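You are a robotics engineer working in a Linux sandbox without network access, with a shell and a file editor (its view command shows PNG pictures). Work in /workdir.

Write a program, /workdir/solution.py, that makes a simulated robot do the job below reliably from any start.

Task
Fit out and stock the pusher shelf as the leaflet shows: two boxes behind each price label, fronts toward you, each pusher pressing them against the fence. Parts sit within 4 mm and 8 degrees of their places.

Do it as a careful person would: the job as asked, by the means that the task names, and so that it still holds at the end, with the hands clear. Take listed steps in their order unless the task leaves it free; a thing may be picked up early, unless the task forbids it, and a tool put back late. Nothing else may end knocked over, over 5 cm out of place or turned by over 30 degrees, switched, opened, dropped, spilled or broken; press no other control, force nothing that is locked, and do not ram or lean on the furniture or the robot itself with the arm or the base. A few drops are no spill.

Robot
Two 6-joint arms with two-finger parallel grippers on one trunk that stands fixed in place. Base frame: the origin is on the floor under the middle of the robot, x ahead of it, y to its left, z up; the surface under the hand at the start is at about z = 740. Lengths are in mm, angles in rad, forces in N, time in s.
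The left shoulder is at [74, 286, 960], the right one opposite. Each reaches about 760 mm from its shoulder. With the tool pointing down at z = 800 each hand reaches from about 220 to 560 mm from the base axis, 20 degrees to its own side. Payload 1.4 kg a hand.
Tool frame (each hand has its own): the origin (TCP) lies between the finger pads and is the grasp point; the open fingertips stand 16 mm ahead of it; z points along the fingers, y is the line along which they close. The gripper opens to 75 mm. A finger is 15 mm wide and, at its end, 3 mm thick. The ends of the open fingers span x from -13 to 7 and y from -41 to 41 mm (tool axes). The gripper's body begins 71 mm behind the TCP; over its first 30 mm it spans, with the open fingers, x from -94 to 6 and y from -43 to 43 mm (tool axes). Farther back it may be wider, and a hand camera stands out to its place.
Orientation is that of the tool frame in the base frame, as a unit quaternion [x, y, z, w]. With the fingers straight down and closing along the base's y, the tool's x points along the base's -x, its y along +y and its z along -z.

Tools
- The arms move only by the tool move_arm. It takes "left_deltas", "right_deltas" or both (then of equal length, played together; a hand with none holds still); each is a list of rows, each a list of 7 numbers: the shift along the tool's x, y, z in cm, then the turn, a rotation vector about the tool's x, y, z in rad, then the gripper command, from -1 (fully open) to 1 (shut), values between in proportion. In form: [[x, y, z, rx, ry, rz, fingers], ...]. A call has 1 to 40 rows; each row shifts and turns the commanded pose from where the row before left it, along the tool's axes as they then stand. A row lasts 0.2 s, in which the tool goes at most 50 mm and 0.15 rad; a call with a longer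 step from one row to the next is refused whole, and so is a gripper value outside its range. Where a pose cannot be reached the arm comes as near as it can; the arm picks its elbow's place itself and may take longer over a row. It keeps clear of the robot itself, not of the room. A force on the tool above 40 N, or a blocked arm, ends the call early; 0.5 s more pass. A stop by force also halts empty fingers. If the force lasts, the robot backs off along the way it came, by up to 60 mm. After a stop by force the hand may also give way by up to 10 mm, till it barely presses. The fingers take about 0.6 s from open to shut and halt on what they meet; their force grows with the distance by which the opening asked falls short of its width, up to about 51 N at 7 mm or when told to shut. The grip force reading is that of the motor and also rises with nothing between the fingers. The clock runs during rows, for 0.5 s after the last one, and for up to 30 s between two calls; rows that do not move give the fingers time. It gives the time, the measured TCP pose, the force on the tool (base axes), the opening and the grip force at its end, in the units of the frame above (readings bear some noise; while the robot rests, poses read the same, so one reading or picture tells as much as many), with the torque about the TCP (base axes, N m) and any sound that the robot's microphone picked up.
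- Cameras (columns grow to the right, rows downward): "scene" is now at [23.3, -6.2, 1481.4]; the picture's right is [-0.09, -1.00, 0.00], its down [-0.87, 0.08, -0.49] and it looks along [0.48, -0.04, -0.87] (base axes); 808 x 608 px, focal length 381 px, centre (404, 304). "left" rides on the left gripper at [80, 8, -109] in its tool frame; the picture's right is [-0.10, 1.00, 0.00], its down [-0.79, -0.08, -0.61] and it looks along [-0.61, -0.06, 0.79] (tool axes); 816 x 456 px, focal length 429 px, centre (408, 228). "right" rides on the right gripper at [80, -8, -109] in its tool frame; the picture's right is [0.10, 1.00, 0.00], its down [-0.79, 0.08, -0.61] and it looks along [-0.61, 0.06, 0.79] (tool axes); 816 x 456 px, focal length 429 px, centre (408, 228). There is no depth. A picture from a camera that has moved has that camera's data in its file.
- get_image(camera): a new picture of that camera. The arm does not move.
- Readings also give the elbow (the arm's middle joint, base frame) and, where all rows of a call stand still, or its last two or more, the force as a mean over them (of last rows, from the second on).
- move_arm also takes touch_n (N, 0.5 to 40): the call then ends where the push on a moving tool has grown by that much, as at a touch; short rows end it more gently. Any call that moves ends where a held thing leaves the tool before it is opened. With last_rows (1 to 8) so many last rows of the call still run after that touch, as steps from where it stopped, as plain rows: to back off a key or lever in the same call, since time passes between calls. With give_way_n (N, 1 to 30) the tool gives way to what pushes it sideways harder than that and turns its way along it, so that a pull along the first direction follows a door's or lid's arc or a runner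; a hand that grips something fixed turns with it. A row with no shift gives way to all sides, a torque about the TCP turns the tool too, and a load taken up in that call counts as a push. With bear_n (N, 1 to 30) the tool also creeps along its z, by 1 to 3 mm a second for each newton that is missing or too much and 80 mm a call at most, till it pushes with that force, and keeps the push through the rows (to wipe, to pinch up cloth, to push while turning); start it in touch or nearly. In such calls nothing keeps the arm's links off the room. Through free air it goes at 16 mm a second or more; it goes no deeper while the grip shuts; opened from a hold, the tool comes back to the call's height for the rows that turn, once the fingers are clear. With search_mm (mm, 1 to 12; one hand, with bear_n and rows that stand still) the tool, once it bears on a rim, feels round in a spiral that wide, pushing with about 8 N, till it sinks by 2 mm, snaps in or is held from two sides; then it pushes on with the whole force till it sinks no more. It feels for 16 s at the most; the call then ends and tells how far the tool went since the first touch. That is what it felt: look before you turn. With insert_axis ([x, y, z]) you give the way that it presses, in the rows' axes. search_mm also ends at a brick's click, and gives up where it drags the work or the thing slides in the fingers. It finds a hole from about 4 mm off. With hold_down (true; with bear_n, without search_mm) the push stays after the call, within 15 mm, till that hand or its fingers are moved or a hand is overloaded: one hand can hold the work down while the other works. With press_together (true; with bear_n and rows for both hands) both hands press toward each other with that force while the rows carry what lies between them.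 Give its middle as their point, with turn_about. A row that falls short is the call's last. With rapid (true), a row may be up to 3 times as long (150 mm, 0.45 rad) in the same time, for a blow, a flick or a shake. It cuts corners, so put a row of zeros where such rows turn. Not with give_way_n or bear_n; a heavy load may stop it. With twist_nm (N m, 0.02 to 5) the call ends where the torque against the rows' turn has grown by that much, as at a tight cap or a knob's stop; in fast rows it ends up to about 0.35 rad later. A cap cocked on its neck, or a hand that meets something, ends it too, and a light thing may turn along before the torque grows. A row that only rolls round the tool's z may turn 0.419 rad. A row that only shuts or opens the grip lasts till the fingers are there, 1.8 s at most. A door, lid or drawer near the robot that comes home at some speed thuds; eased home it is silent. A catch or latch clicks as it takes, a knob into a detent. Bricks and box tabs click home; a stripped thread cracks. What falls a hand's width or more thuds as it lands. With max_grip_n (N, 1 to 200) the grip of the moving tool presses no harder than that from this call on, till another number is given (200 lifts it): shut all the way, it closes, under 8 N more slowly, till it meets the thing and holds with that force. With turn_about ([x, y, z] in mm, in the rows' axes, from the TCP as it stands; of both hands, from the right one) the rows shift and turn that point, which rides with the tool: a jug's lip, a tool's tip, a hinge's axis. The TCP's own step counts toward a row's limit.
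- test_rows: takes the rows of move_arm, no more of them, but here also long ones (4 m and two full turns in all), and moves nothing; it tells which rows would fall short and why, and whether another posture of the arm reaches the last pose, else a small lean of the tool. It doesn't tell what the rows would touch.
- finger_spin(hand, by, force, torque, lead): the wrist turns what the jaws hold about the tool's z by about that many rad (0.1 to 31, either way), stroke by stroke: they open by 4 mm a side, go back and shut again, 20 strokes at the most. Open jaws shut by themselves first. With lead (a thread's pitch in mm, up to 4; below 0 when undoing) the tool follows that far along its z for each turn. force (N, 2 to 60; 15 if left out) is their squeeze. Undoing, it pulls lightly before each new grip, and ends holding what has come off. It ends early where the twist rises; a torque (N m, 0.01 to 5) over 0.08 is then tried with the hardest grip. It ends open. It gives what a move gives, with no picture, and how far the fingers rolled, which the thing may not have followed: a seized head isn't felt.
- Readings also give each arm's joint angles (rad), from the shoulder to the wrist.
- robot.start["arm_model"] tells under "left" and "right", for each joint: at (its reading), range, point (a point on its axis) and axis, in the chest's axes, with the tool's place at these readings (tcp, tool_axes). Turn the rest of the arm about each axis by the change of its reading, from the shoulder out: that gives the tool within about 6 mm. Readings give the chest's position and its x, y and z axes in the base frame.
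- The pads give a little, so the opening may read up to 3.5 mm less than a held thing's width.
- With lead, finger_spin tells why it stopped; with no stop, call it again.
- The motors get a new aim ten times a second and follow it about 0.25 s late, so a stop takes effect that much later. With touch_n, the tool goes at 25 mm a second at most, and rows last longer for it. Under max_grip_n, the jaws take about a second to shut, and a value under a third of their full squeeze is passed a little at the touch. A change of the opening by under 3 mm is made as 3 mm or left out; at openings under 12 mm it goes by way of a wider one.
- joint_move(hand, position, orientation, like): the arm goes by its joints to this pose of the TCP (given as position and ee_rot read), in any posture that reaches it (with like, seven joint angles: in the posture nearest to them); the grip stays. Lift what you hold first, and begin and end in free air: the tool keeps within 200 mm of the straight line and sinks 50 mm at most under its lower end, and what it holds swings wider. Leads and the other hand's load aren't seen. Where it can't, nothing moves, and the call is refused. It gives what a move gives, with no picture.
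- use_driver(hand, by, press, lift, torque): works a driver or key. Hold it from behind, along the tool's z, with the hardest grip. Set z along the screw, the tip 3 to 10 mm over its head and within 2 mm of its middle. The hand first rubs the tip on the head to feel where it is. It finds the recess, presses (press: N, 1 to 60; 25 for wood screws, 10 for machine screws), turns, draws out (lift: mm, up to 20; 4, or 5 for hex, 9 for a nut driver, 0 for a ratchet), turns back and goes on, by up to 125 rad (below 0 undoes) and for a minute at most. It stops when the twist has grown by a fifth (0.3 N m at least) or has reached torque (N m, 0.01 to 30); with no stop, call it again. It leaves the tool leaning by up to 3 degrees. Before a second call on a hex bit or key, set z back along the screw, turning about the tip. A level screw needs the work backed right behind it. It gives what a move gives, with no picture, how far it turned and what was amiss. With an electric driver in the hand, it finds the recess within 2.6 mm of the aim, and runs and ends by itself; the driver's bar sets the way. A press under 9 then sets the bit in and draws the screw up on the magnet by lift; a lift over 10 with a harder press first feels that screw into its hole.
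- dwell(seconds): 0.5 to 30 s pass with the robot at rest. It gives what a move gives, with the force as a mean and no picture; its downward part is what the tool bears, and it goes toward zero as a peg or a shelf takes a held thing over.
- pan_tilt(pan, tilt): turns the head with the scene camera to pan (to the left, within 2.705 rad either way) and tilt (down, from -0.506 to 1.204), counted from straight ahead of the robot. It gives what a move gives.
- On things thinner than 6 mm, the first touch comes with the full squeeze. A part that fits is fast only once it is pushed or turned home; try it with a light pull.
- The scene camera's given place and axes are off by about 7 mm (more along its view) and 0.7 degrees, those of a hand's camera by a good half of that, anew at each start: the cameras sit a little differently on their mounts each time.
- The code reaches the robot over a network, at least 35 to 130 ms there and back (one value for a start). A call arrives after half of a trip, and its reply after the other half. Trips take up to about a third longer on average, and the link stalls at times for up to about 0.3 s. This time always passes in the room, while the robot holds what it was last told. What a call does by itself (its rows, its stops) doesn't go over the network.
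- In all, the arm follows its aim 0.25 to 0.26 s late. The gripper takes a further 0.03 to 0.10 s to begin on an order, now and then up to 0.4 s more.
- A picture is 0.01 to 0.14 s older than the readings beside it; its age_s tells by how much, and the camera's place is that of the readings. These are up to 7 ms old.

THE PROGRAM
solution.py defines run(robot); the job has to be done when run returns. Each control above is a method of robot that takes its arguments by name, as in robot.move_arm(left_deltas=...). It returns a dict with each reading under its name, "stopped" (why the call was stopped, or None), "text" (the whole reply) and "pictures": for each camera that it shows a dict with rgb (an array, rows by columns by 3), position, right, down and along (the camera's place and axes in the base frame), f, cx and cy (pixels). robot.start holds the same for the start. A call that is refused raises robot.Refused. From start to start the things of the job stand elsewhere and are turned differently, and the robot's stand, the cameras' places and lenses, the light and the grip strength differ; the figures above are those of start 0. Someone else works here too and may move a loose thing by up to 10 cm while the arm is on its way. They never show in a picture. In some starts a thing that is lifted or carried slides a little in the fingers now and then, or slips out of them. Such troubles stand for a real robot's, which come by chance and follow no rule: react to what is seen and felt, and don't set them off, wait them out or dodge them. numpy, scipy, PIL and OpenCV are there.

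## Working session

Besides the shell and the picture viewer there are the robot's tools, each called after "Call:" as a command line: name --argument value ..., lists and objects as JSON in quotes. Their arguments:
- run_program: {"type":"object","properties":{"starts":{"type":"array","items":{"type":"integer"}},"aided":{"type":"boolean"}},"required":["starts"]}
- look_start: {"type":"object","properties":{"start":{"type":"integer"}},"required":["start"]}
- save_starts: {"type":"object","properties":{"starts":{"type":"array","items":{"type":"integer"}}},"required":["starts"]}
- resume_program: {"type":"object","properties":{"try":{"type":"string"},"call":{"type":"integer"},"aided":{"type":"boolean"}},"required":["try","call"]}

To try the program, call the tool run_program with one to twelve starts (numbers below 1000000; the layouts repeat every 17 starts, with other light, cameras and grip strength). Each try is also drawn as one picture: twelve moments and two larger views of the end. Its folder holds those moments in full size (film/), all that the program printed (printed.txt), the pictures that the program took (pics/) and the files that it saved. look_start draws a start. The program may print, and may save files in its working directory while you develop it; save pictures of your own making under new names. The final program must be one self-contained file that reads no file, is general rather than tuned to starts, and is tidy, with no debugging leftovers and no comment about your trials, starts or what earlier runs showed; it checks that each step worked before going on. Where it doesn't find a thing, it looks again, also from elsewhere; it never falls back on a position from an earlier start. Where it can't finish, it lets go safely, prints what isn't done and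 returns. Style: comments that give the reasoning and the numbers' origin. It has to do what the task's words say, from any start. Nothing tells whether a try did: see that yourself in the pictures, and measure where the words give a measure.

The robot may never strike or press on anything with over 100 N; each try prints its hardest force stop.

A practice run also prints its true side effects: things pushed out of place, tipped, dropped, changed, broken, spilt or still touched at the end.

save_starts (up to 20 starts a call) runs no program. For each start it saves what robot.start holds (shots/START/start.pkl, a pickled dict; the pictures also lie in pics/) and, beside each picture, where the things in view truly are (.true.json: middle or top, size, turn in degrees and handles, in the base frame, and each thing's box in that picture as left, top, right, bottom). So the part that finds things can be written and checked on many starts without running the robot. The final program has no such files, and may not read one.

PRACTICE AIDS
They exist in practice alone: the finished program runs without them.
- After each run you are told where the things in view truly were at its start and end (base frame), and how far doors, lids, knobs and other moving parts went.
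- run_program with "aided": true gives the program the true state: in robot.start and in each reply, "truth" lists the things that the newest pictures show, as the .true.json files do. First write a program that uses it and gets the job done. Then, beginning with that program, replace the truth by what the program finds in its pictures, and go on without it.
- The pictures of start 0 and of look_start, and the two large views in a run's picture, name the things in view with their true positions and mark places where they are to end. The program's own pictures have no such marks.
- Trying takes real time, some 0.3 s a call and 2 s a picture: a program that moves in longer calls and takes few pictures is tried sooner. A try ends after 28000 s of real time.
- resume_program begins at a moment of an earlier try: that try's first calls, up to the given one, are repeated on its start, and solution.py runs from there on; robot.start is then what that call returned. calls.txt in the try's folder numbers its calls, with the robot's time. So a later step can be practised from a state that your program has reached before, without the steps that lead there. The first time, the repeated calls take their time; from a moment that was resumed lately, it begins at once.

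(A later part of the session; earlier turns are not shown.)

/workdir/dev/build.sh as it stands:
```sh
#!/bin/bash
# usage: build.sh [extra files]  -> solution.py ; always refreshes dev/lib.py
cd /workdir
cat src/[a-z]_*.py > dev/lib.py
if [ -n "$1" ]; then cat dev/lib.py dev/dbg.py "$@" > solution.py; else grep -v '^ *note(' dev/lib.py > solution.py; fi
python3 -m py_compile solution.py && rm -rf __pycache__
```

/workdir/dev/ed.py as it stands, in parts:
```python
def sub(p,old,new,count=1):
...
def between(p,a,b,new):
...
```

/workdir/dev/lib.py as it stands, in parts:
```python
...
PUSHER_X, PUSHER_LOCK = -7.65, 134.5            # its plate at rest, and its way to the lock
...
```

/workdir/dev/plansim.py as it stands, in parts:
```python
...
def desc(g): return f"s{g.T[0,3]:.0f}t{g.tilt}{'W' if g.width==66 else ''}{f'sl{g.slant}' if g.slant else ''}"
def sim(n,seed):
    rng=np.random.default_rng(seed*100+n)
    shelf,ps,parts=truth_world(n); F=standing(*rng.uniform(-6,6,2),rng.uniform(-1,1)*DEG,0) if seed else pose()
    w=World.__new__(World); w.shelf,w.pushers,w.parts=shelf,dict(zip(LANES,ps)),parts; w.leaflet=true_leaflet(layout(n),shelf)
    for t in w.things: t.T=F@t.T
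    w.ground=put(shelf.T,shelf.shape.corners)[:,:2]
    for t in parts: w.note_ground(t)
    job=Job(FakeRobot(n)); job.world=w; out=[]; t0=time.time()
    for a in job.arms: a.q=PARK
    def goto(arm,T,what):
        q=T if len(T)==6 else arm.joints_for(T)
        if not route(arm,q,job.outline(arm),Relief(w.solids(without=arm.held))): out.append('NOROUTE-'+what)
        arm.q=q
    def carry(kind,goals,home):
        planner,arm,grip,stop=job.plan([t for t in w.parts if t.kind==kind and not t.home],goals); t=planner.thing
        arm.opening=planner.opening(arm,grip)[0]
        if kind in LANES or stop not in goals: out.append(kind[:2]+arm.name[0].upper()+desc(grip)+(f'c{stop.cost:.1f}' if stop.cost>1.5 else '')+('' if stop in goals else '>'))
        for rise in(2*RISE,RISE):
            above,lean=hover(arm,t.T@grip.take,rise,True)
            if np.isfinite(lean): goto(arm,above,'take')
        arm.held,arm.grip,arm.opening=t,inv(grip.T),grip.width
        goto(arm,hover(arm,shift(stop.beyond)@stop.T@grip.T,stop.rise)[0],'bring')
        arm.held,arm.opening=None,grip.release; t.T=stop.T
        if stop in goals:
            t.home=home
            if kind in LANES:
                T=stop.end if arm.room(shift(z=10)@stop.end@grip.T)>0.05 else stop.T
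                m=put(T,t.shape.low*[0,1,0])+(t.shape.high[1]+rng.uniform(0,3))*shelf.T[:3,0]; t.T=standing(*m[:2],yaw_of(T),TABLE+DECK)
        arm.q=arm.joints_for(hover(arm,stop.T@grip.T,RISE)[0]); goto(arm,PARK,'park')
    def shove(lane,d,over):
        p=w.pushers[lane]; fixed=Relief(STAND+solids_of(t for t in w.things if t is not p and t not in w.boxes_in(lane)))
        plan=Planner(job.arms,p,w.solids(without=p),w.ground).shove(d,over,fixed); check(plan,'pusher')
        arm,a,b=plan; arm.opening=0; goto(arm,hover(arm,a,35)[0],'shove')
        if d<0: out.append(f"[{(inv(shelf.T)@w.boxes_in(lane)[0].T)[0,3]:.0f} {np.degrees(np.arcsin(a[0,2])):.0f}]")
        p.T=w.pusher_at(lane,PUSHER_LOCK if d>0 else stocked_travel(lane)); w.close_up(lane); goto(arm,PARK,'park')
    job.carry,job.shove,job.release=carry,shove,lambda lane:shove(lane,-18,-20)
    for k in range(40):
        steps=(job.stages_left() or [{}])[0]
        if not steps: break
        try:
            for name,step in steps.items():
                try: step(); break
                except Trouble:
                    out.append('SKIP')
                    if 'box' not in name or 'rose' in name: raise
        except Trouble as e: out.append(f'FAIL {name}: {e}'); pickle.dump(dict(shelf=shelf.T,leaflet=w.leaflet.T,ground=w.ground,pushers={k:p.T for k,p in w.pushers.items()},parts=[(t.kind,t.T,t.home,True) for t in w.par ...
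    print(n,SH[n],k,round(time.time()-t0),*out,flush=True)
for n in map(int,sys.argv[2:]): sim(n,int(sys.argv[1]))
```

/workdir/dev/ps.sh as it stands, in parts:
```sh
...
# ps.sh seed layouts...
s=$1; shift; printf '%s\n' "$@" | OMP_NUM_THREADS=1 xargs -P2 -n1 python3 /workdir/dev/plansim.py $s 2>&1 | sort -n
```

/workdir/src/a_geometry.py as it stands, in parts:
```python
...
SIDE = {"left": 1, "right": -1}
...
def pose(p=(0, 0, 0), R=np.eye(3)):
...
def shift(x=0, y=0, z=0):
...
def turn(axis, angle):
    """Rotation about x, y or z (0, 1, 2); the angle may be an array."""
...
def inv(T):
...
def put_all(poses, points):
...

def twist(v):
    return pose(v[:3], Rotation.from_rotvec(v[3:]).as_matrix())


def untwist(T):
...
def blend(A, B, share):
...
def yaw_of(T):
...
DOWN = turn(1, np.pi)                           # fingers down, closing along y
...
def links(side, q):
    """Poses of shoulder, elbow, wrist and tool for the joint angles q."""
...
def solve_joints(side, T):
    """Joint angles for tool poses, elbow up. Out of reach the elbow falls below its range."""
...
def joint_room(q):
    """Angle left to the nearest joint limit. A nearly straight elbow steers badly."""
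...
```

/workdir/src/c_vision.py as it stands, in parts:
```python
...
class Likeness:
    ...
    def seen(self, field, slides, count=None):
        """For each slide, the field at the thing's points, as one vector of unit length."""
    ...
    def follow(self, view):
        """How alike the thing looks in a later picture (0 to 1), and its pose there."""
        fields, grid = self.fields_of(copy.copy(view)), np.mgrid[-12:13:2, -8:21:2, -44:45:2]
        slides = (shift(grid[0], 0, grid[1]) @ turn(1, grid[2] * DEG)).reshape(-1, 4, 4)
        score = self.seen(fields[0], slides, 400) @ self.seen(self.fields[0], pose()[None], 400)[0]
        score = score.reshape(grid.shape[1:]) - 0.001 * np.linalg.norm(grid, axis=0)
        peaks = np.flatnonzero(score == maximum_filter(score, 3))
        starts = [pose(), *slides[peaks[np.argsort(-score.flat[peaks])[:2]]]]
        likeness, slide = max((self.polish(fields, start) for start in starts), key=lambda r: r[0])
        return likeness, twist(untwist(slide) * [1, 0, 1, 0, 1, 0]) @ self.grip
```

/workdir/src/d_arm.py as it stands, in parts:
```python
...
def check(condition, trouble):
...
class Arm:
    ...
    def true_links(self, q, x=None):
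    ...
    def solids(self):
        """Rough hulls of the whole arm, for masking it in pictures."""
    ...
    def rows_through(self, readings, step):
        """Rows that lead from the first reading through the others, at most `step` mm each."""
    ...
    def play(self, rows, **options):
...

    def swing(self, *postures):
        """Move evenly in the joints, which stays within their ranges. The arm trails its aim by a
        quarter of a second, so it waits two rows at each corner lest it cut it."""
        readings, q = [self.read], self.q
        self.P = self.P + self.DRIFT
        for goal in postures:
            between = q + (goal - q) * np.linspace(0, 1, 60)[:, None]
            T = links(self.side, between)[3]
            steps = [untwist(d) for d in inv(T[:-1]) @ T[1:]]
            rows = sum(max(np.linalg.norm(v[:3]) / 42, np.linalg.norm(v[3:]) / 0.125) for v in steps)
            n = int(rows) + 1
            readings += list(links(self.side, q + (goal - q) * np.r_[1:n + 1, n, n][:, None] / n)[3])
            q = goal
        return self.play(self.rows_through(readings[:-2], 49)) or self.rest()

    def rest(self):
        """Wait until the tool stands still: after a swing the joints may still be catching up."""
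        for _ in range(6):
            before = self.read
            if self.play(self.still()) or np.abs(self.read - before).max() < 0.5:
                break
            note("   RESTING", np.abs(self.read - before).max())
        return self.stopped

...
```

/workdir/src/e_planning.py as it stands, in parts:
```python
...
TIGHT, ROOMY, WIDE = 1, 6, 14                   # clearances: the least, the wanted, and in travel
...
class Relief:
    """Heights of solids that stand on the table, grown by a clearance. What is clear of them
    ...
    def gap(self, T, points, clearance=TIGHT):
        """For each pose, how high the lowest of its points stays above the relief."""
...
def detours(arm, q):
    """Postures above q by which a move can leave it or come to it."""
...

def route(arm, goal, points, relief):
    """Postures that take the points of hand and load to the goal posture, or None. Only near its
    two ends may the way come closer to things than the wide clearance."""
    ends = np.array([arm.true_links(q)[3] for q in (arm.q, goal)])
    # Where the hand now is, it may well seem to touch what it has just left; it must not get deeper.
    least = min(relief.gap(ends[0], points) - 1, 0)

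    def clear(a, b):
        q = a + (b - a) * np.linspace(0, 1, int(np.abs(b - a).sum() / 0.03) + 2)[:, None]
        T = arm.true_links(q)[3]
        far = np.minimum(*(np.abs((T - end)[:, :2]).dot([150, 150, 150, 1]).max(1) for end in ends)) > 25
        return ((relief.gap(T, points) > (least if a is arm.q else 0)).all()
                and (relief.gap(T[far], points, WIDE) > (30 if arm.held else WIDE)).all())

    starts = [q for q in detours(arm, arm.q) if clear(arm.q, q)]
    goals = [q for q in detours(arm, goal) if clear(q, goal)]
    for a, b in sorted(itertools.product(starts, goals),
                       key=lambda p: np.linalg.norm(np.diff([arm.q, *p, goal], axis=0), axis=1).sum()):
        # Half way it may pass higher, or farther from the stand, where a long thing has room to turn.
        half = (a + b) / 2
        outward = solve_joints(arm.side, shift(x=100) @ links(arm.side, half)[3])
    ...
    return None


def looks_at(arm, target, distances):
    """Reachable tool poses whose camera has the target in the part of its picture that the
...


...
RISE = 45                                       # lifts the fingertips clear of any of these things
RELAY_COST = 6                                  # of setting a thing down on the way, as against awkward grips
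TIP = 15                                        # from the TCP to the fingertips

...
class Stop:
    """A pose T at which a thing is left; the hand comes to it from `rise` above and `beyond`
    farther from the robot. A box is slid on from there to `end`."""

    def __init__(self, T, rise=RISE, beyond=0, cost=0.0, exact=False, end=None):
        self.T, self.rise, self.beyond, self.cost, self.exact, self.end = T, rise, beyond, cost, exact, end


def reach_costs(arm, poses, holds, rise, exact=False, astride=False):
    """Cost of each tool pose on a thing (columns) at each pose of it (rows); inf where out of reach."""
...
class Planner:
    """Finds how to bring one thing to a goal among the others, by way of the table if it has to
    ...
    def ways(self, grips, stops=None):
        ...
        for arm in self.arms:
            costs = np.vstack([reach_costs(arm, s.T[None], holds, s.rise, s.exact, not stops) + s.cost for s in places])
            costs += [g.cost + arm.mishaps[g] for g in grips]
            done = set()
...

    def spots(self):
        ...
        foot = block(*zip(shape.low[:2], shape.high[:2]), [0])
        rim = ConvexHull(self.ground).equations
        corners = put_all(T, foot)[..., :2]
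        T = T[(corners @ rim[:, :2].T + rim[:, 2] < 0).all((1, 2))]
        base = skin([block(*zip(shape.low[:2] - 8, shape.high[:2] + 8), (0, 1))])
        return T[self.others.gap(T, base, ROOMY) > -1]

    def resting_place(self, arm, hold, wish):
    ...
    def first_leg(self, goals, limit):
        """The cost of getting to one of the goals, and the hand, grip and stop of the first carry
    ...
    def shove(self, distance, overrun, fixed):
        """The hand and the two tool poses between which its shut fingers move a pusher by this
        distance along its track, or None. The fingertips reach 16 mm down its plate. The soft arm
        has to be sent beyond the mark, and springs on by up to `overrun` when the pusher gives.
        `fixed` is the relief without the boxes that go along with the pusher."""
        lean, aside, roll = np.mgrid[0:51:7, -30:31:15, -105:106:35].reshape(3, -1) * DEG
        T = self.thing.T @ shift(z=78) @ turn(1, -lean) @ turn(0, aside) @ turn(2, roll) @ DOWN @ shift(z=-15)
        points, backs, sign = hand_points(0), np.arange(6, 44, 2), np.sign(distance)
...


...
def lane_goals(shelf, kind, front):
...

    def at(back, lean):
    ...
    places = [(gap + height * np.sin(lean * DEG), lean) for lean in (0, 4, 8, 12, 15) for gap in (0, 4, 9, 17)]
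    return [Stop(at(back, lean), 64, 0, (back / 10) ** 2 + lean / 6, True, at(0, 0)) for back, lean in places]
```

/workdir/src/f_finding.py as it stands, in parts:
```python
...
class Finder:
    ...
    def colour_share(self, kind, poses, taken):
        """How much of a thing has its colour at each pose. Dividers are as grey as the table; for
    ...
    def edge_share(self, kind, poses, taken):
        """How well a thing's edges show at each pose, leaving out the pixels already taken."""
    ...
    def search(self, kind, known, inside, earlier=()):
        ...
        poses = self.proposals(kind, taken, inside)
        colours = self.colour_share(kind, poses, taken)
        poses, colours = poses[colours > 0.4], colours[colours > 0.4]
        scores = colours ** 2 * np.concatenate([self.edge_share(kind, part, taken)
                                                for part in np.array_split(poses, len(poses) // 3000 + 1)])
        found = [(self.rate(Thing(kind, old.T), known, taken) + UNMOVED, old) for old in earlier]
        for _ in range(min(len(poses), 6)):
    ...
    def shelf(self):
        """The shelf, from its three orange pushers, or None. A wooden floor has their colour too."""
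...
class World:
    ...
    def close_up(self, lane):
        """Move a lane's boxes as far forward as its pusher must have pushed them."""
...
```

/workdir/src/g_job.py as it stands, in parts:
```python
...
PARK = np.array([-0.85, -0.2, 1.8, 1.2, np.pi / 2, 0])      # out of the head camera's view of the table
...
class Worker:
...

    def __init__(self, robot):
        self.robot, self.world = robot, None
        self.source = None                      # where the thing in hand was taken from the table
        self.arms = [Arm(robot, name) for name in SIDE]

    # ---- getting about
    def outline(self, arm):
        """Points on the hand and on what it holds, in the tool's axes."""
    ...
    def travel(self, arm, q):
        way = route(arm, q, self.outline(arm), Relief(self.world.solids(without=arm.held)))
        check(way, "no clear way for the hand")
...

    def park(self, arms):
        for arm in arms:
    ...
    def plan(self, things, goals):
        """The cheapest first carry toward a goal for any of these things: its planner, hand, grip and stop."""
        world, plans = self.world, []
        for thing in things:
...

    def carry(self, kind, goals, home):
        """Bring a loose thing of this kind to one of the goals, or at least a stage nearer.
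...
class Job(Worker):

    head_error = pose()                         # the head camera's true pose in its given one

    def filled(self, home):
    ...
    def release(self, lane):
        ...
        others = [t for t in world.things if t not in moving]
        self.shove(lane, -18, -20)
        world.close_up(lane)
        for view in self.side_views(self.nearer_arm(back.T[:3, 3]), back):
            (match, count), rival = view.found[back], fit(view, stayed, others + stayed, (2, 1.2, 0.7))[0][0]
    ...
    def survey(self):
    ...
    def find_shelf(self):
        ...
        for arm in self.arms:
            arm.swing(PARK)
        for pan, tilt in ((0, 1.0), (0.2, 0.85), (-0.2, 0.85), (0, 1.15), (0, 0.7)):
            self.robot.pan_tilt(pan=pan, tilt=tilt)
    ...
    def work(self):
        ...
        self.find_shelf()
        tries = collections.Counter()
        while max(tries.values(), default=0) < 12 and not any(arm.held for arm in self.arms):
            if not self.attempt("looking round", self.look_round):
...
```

View /tmp/a.png

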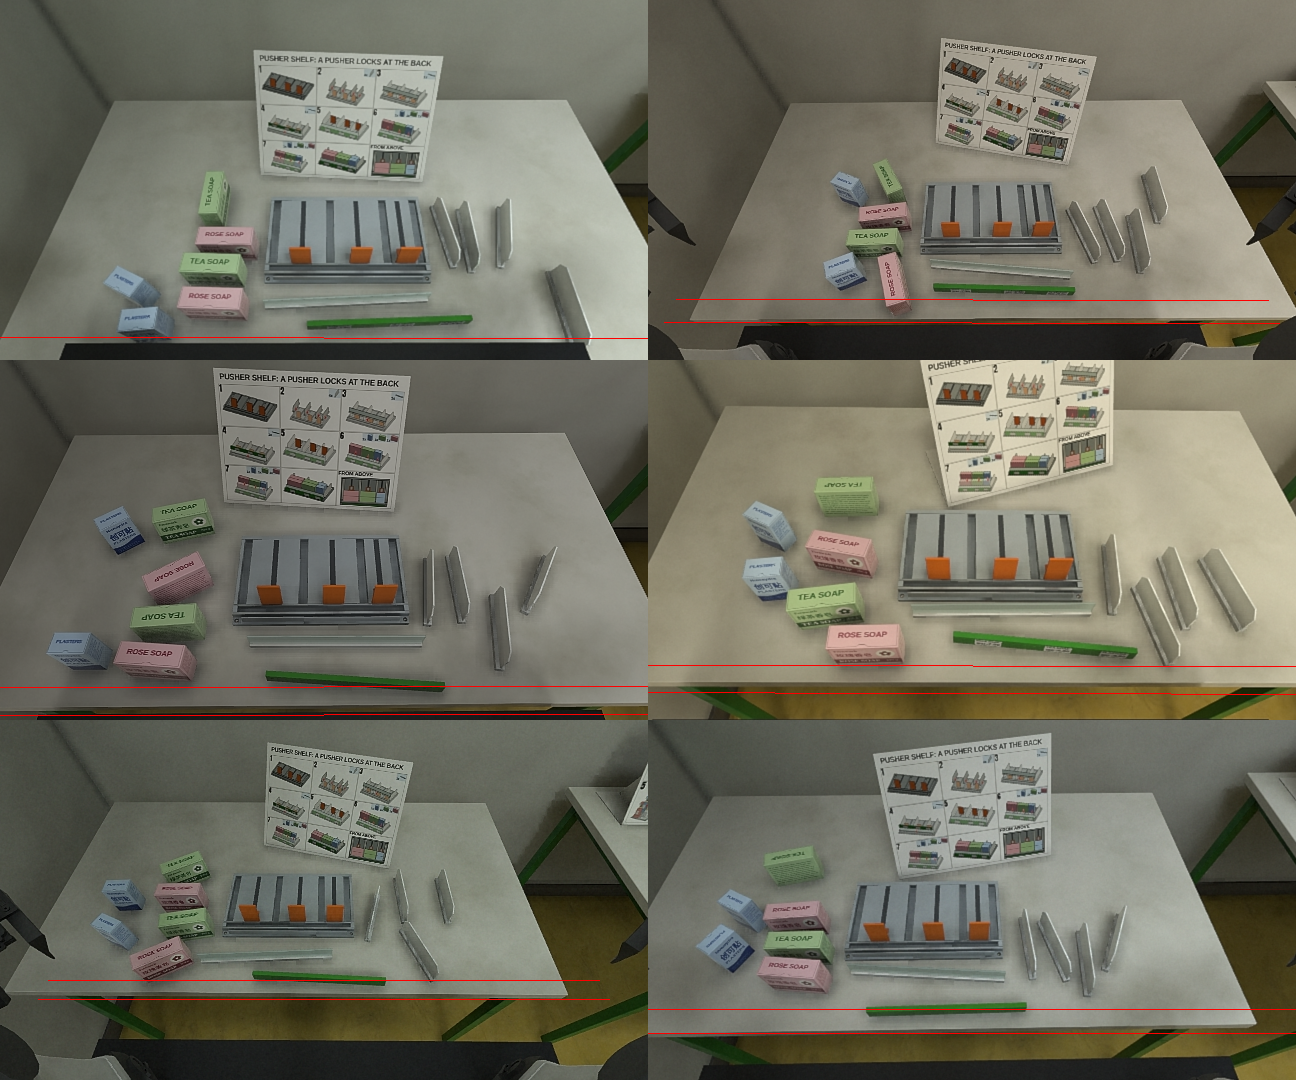

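```bash
cd /workdir; cat > /tmp/e.py <<'EOF'
exec(open('dev/ed.py').read())
# ---- memory
sub('a_geometry.py','''def twist(v):''','''def in_parts(function, poses):
    """A function's values for many poses, worked out a few hundred at a time to save memory."""
    return np.concatenate([function(part) for part in np.array_split(poses, len(poses) // 500 + 1)])


def twist(v):''')
sub('c_vision.py','''        score = self.seen(fields[0], slides, 400) @ self.seen(self.fields[0], pose()[None], 400)[0]
        score = score.reshape(grid.shape[1:]) - 0.001 * np.linalg.norm(grid, axis=0)
''','''        wanted = self.seen(self.fields[0], pose()[None], 400)[0]
        score = in_parts(lambda part: self.seen(fields[0], part, 400) @ wanted, slides)
        score = score.reshape(grid.shape[1:]) - 0.001 * np.linalg.norm(grid, axis=0)
''')
sub('f_finding.py','''        colours = self.colour_share(kind, poses, taken)
''','''        colours = in_parts(lambda part: self.colour_share(kind, part, taken), poses)
''')
sub('f_finding.py','''        scores = colours ** 2 * np.concatenate([self.edge_share(kind, part, taken)
                                                for part in np.array_split(poses, len(poses) // 3000 + 1)])
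''','''        scores = colours ** 2 * in_parts(lambda part: self.edge_share(kind, part, taken), poses)
''')
sub('e_planning.py','''        return T[self.others.gap(T, base, ROOMY) > -1]
''','''        return T[in_parts(lambda part: self.others.gap(part, base, ROOMY), T) > -1]
''')
between('g_job.py','''        world, plans = self.world, []''','''    def carry(self, kind''','''        world, least, best = self.world, np.inf, None
        for thing in things:
            planner = Planner(self.arms, thing, world.solids(without=thing), world.ground)
            leg = planner.first_leg(goals, least)
            if leg and leg[0] < least:
                least, best = leg[0], (planner, *leg[1:])
        check(best, "none is within reach")
        return best

''')
# ---- carrying
between('e_planning.py','''def route(arm, goal''','''def looks_at(''','''def beyond(ground, points):
    """How far points lie outside the part of the table that is known to be there."""
    rim = ConvexHull(ground).equations
    return (points[..., :2] @ rim[:, :2].T + rim[:, 2]).max(-1)


def course(arm, a, b):
    """Closely spaced postures from a to b. Going evenly in the joints stays within their ranges,
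    but takes a held thing round in a bow and tilts it, so that goes straight where it can."""
    shares = np.linspace(0, 1, int(np.abs(b - a).sum() / 0.03) + 2)
    even = a + (b - a) * shares[:, None]
    if not arm.held:
        return even
    T = links(arm.side, even)[3] @ arm.grip
    ends, yaws = T[[0, -1]], np.unwrap(yaw_of(T))[[0, -1]]
    leans = turn(2, -yaws) @ pose(R=ends[:, :3, :3])
    line = np.c_[1 - shares, shares] @ np.c_[ends[:, :3, 3], yaws]
    T = pose(line[:, :3]) @ turn(2, line[:, 3]) @ np.array([blend(*leans, share) for share in shares])
    straight = solve_joints(arm.side, T @ inv(arm.grip))
    possible = joint_room(straight).min() > min(joint_room(even).min() - 0.01, 0.03)
    return straight if possible and np.abs(np.diff(straight, axis=0)).max() < 0.1 else even


def route(arm, goal, points, relief, ground):
    """Courses that take the points of hand and load to the goal posture, or None. Only near its
    two ends may the way come closer to things than the wide clearance. If it can be done, a held
    thing stays upright and above the table: should it slip out, it then lands there on its foot."""
    ends = np.array([arm.true_links(q)[3] for q in (arm.q, goal)])
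    # Where the hand now is, it may well seem to touch what it has just left; it must not get deeper.
    least = min(relief.gap(ends[0], points) - 1, 0)

    def clear(a, b):
        T = arm.true_links(course(arm, a, b))[3]
        far = np.minimum(*(np.abs((T - end)[:, :2]).dot([150, 150, 150, 1]).max(1) for end in ends)) > 25
        return ((relief.gap(T, points) > (least if a is arm.q else 0)).all()
                and (relief.gap(T[far], points, WIDE) > (30 if arm.held else WIDE)).all())

    def cost(way):
        length = np.linalg.norm(np.diff(way, axis=0), axis=1).sum()
        if not arm.held:
            return length
        T = arm.true_links(np.vstack([course(arm, a, b) for a, b in zip(way, way[1:])]))[3] @ arm.grip
        return length + max(beyond(ground, T[:, :3, 3]).max(), 0) / 10 + 30 * (1 - T[:, 2, 2].min())

    starts = [q for q in detours(arm, arm.q) if clear(arm.q, q)]
    goals = [q for q in detours(arm, goal) if clear(q, goal)]
    ways = []
    for a, b in itertools.product(starts, goals):
        # Half way it may pass higher, or farther from the stand, where a long thing has room to turn.
        half = (a + b) / 2
        outward = solve_joints(arm.side, shift(x=100) @ links(arm.side, half)[3])
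        ways += [[a, *middle, b] for middle in ([], [half - [0, 0.3, 0, 0, 0, 0]], [outward])]
    for way in sorted(ways, key=lambda way: cost([arm.q, *way, goal])):
        if joint_room(np.array(way)).min() > -0.02 and all(map(clear, way, way[1:])):
            return [course(arm, a, b) for a, b in zip([arm.q] + way, way + [goal]) if a is not b]
    return None


''')
sub('e_planning.py','''        rim = ConvexHull(self.ground).equations
        corners = put_all(T, foot)[..., :2]
        T = T[(corners @ rim[:, :2].T + rim[:, 2] < 0).all((1, 2))]
''','''        T = T[beyond(self.ground, put_all(T, foot)).max(1) < 0]
''')
between('d_arm.py','''    def swing(self, *postures):''','''    def rest(self):''','''    def swing(self, *courses):
        """Move through series of postures; with a load more slowly. The arm trails its aim by a
        quarter of a second, so it waits two rows at each corner lest it cut it."""
        readings, most = [self.read], np.array([42, 0.125]) * (0.6 if self.held else 1)     # mm and rad a row
        self.P = self.P + self.DRIFT
        for postures in courses:
            T = links(self.side, postures)[3]
            steps = np.linalg.norm(np.reshape([untwist(d) for d in inv(T[:-1]) @ T[1:]], (-1, 2, 3)), axis=2)
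            rows = np.r_[0, (steps / most).max(1).cumsum()]
            marks = np.r_[np.linspace(0, rows[-1], int(rows[-1]) + 2)[1:], rows[-1], rows[-1]]
            readings += list(links(self.side, np.transpose([np.interp(marks, rows, q) for q in postures.T]))[3])
        return self.play(self.rows_through(readings[:-2], 49)) or self.rest()

''')
between('g_job.py','''        way = route(arm, q,''','''    def park(self''','''        way = route(arm, q, self.outline(arm), Relief(self.world.solids(without=arm.held)), self.world.ground)
        check(way, "no clear way for the hand")
        if len(way) > 1:
            stopped = arm.swing(*way[:-1])
            check(not stopped, stopped)
        # The last course is a move of its own, so that it starts from where the arm has really got to.
        stopped = arm.swing(course(arm, arm.q, q))
        check(not stopped, stopped)

''')
sub('g_job.py','''            arm.swing(PARK)
''','''            arm.swing(course(arm, arm.q, PARK))
''')
# ---- outer lanes
sub('e_planning.py','''    farther from the robot. A box is slid on from there to `end`."""

    def __init__(self, T, rise=RISE, beyond=0, cost=0.0, exact=False, end=None):
        self.T, self.rise, self.beyond, self.cost, self.exact, self.end = T, rise, beyond, cost, exact, end
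''','''    farther from the robot. A box is slid on from there to `end`. `side` tells which arm should serve it."""

    def __init__(self, T, rise=RISE, beyond=0, cost=0.0, exact=False, end=None, side=0):
        self.T, self.rise, self.beyond, self.exact, self.end = T, rise, beyond, exact, end
        self.costs = {name: cost + CROSSING_COST * (side == -SIDE[name]) for name in SIDE}
''')
sub('e_planning.py','''TIP = 15 ''','''CROSSING_COST = 4.5                             # of reaching over the middle lane, whose boxes hide the shelf
TIP = 15 ''')
sub('e_planning.py','''            costs = np.vstack([reach_costs(arm, s.T[None], holds, s.rise, s.exact, not stops) + s.cost for s in places])
''','''            costs = np.vstack([reach_costs(arm, s.T[None], holds, s.rise, s.exact, not stops) + s.costs[arm.name]
                               for s in places])
''')
sub('e_planning.py','''    return [Stop(at(back, lean), 64, 0, (back / 10) ** 2 + lean / 6, True, at(0, 0)) for back, lean in places]''',
'''    side = {"rose": 1, "tea": 0, "plaster": -1}[kind]
    return [Stop(at(back, lean), 64, 0, (back / 10) ** 2 + lean / 6, True, at(0, 0), side) for back, lean in places]''')
# ---- release
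sub('e_planning.py','''The fingertips reach 16 mm down its plate.''','''The fingertips reach 20 mm down its plate.''')
sub('e_planning.py','''np.mgrid[0:51:7, -30:31:15, -105:106:35]''','''np.mgrid[0:51:7, -60:61:15, -105:106:35]''')
sub('e_planning.py','''self.thing.T @ shift(z=78) @ turn(1, -lean) @ turn(0, aside) @ turn(2, roll) @ DOWN @ shift(z=-15)''','''self.thing.T @ shift(z=74) @ turn(1, -lean) @ turn(0, aside) @ turn(2, roll) @ DOWN @ shift(z=-TIP)''')
sub('g_job.py','''        self.shove(lane, -18, -20)
        world.close_up(lane)
''','''        # At the end of its reach the finger may come down 10 mm farther back than meant.
        self.shove(lane, -26 - 6 * min(self.tries[f"release the {lane} pusher"] - 1, 2), -20)
        self.survey()
        check(world.travel(lane) < PUSHER_LOCK - 6, "the pusher is still locked")
''')
sub('g_job.py','''    head_error = pose()                         # the head camera's true pose in its given one
''','''    def __init__(self, robot):
        super().__init__(robot)
        self.head_error = pose()                # the head camera's true pose in its given one
        self.tries = collections.Counter()      # per step
''')
sub('g_job.py','''        tries = collections.Counter()
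''','''        tries = self.tries
''')
EOF
python3 /tmp/e.py; sed -i 's/def beyond(ground/def outside(ground/; s/max(beyond(ground/max(outside(ground/; s/T = T\[beyond(self.ground/T = T[outside(self.ground/' src/e_planning.py; dev/build.sh; python3 dev/lint.py
python3 - <<'EOF'
s=open('/workdir/dev/plansim.py').read()
s=s.replace("""        if not route(arm,q,job.outline(arm),Relief(w.solids(without=arm.held))): out.append('NOROUTE-'+what)
""","""        way=route(arm,q,job.outline(arm),Relief(w.solids(without=arm.held)),w.ground)
        if not way: out.append('NOROUTE-'+what)
        elif arm.held:
            T=inv(shelf.T)@arm.true_links(np.vstack(way))[3]@arm.grip; e=T[:,0,3].min()+205; tl=np.degrees(np.arccos(T[:,2,2].min().clip(-1,1))); h=T[:,2,3].max()
            STAT.append((e,tl,h))
            if e<20 or tl>16 or h>170: out.append(f'<{arm.held.kind[:2]} edge{e:.0f} tilt{tl:.0f} h{h:.0f}>')
""").replace("def sim(n,seed):","STAT=[]\ndef sim(n,seed):").replace("(f'c{stop.cost:.1f}' if stop.cost>1.5 else '')","(f'c{stop.costs[arm.name]:.1f}' if stop.costs[arm.name]>1.5 else '')").replace("shove(lane,-18,-20)","shove(lane,-26,-20)").replace("*out,flush=True)","*out,np.mean(STAT,0).round(),flush=True)")
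open('/workdir/dev/plansim.py','w').write(s)
EOF
time dev/ps.sh 1 0 1 2 3 4 5 6 7 8 9 10 11 12 13 14 15 16
```

```text
never read set()
2094 lines
0 (456, -50) 21 68 <di edge176 tilt6 h205> <di edge210 tilt6 h202> teLs0t30 <te edge126 tilt0 h178> plLs0t0> plRs0t0 <pl edge68 tilt0 h177> roLs0t10 <ro edge51 tilt0 h177> teLs0t0sl-20> <te edge90 tilt20 h200> teRs0t20 <te edge90 tilt11 h187> plLs0t20> <pl edge69 tilt0 h207> plRs0t10 <pl edge69 tilt11 h180> roLs0t-10 <ro edge240 tilt11 h190> [66 12] [65 12] [65 6] [116.   5. 157.]
1 (506, 100) 22 58 diRs0t0> teLs0t-10 <te edge169 tilt0 h177> plLs0t10> <pl edge61 tilt0 h207> plRs0t30 <pl edge62 tilt1 h178> roLs0t0 teLs0t30sl20> <te edge61 tilt20 h205> teLs0t40c5.5 <te edge61 tilt8 h180> plLs0t30W> <pl edge83 tilt0 h208> plRs0t-30c6.0 <pl edge83 tilt8 h180> roLs0t10c3.7 <ro edge268 tilt17 h148> [84 18] [67 24] [83 19] [120.   4. 155.]
2 (406, 50) 20 50 <fe edge95 tilt0 h201> teLs0t0 <te edge158 tilt0 h177> plLs0t0> plRs0t0 <pl edge64 tilt1 h177> roLs0t0 teLs0t10 <te edge272 tilt11 h182> plLs0t10> <pl edge108 tilt0 h207> plRs0t0 <pl edge108 tilt11 h178> roLs0t0 [67 0] [66 0] [63 -0] [146.   3. 147.]
3 (456, -50) 22 58 <di edge128 tilt5 h226> stRs-30t20> <st edge17 tilt0 h135> teRs0t40 plLs0t0> plRs0t0 <pl edge55 tilt1 h177> roLs0t10 <ro edge78 tilt0 h177> teLs0t30sl-15> <te edge79 tilt15 h203> teRs0t-10 <te edge79 tilt17 h185> plLs0t10> <pl edge33 tilt0 h207> plRs0t0 <pl edge33 tilt11 h178> roLs0t-10 <ro edge272 tilt11 h189> [65 12] [66 14] [64 14] [109.   4. 157.]
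4 (456, 0) 22 74 diRs0t0> <di edge245 tilt6 h202> teLs0t20 <te edge166 tilt0 h178> plLs0t20> plRs0t0 <pl edge63 tilt0 h177> roLs0t0 teLs0t0sl-10> <te edge83 tilt10 h204> teRs0t30 <te edge83 tilt11 h192> plLs0t0> plRs0t10 <pl edge63 tilt11 h183> roLs0t0 <ro edge59 tilt11 h186> [67 12] [65 12] [62 14] [108.   5. 148.]
5 (506, 50) 23 74 diRs0t0> <di edge44 tilt0 h202> <di edge281 tilt6 h204> stRs0t10> <st edge15 tilt1 h135> teLs0t-10 plLs0t0> plRs0t20 <pl edge64 tilt0 h178> roLs0t0 <ro edge66 tilt0 h177> teLs0t10sl25> <te edge148 tilt25 h238> teLs0t40c8.8 <te edge148 tilt12 h235> plLs0t40W> plRs12t-30 <pl edge88 tilt11 h192> roLs0t0c3.7 <ro edge250 tilt19 h197> [80 18] [93 24] [62 25] [124.   7. 159.]
6 (456, -100) 22 54 <di edge157 tilt0 h202> teLs0t20> teRs0t0 <te edge112 tilt0 h177> plLs0t0> plRs0t10 <pl edge102 tilt0 h176> roLs0t20 <ro edge105 tilt0 h178> teLs0t0sl10> teRs0t20 <te edge132 tilt11 h183> plLs0t30W> plRs0t0 <pl edge112 tilt11 h178> roLs0t-25c2.9 <ro edge209 tilt0 h206> [64 12] [65 14] [63 14] [136.   2. 148.]
7 (506, 0) 23 67 diRs0t10> <di edge244 tilt6 h202> stRs0t0> teLs0t30 plLs0t0> plRs0t10 <pl edge66 tilt0 h178> roLs0t10 teLs0t-30sl20> <te edge66 tilt20 h200> teRs0t40c8.8 <te edge66 tilt12 h182> plLs0t20W> <pl edge66 tilt0 h208> plRs0t-20c3.0 <pl edge66 tilt15 h194> roLs0t-10c5.5 <ro edge235 tilt19 h200> [84 18] [92 24] [64 24] [119.   5. 148.]
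8 (406, -50) 20 61 <di edge214 tilt6 h202> <di edge184 tilt11 h205> teLs0t20 plLs0t10> plRs0t0 <pl edge40 tilt0 h206> roLs0t-10 teLs0t30c1.6 <te edge169 tilt4 h179> plLs0t0> plRs0t0 roLs0t10 <ro edge206 tilt0 h205> [64 7] [65 7] [63 0] [137.   3. 144.]
9 (406, 0) 23 76 diRs0t0> <di edge247 tilt6 h202> stRs0t0> teLs0t10 <te edge145 tilt1 h177> plLs0t0> plRs0t0 <pl edge67 tilt0 h177> roLs0t0 teLs0t10sl10> <te edge111 tilt10 h204> teRs0t20 <te edge111 tilt0 h177> plLs0t-10> plRs0t0 <pl edge67 tilt11 h174> roLs0t-10 <ro edge236 tilt8 h176> [65 0] [64 7] [63 -0] [123.   3. 144.]
10 (506, -100) 22 74 teLs0t0> teRs0t10 plLs0t10> plRs0t0 <pl edge59 tilt11 h177> roLs0t30 teLs0t10sl-20> <te edge82 tilt20 h233> teRs0t40c5.5 <te edge82 tilt8 h180> plLs0t0> plRs0t10c4.1 <pl edge60 tilt19 h194> roLs0t-30c13.6 [100 24] [64 18] [79 30] [114.   6. 147.]
11 (506, 50) 21 74 diRs0t0> <di edge67 tilt0 h202> teLs0t20 <te edge154 tilt4 h179> plLs0t0> plRs0t20 <pl edge67 tilt0 h178> roLs0t0 teLs0t40c8.8 plLs0t0> plRs12t-30 <pl edge11 tilt37 h207> roLs0t-10c1.6 <ro edge63 tilt15 h192> [64 18] [93 24] [65 24] [114.   5. 139.]
12 (406, 0) 22 83 diRs0t0> stRs0t0> teLs0t10 plLs0t0> plRs0t0 <pl edge63 tilt0 h176> roLs0t0 teLs0t20 <te edge167 tilt0 h178> plLs0t0> plRs0t0 <pl edge63 tilt11 h173> roLs0t0 <ro edge61 tilt11 h174> [65 0] [65 7] [61 -0] [124.   2. 133.]
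13 (356, -50) 20 65 teLs0t10 plLs0t0> plRs0t0 <pl edge79 tilt0 h176> roLs0t0 teLs0t20 <te edge172 tilt0 h178> plLs0t-20W> plRs0t0 roLs0t0 <ro edge227 tilt0 h177> [66 -0] [66 0] [61 0] [150.   1. 125.]
14 (456, 100) 22 58 diRs0t0> teLs0t0 plLs0t0> plRs0t10 <pl edge71 tilt0 h178> roLs0t0 <ro edge179 tilt0 h177> teLs0t10sl25> <te edge115 tilt25 h199> teLs0t-10 <te edge115 tilt15 h188> plLs0t20> plRs0t30 <pl edge93 tilt11 h252> roLs0t0 <ro edge105 tilt11 h180> [67 13] [66 12] [63 5] [115.   5. 159.]
15 (406, 50) 22 69 diRs0t0> <di edge250 tilt6 h202> stRs0t0> teLs0t0 plLs0t0> plRs0t0 <pl edge67 tilt0 h177> roLs0t-10 teLs0t20 plLs0t10> <pl edge89 tilt0 h207> plRs0t10 <pl edge89 tilt11 h178> roLs0t0 [64 0] [67 7] [61 7] [134.   2. 147.]
16 (506, 0) 22 58 diRs0t10> <di edge72 tilt0 h202> <di edge240 tilt0 h202> teLs0t30 plLs0t10> <pl edge30 tilt0 h206> plRs0t10 <pl edge71 tilt1 h178> roLs0t10 teLs0t10sl30> <te edge96 tilt30 h198> teRs0t40c8.8 <te edge96 tilt12 h182> plLs0t30> plRs0t-20c3.0 <pl edge81 tilt29 h205> roLs0t-10c1.6 <ro edge239 tilt15 h194> [65 19] [92 23] [63 23] [126.   6. 156.]
real	9m35.037s
user	18m7.813s
sys	0m32.730s
```

```bash
cd /workdir; ls; ls bak | tail -8; wc -l src/*.py solution.py; cat dev/build.sh; ls runs | tail -20
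```

```text
bak
dev
pics
runs
shots
solution.py
src
start0
002_before_inhand
003_r019
004_r020
005_r021
006_r022
007_r023
008_r024
009_r025
   154 src/a_geometry.py
   135 src/b_shapes.py
   290 src/c_vision.py
   245 src/d_arm.py
   407 src/e_planning.py
   296 src/f_finding.py
   586 src/g_job.py
  2093 solution.py
  4206 total
#!/bin/bash
# usage: build.sh [extra files]  -> solution.py ; always refreshes dev/lib.py
cd /workdir
cat src/[a-z]_*.py > dev/lib.py
if [ -n "$1" ]; then cat dev/lib.py dev/dbg.py "$@" > solution.py; else grep -v '^ *note(' dev/lib.py > solution.py; fi
python3 -m py_compile solution.py && rm -rf __pycache__
024_start84
024_start85
024_start86
024_start87
025_start88
025_start89
025_start90
025_start91
025_start92
025_start93
025_start94
025_start95
025_start96
025_start97
025_start98
025_start99
026_start90
026_start91
026_start96
026_start98
```

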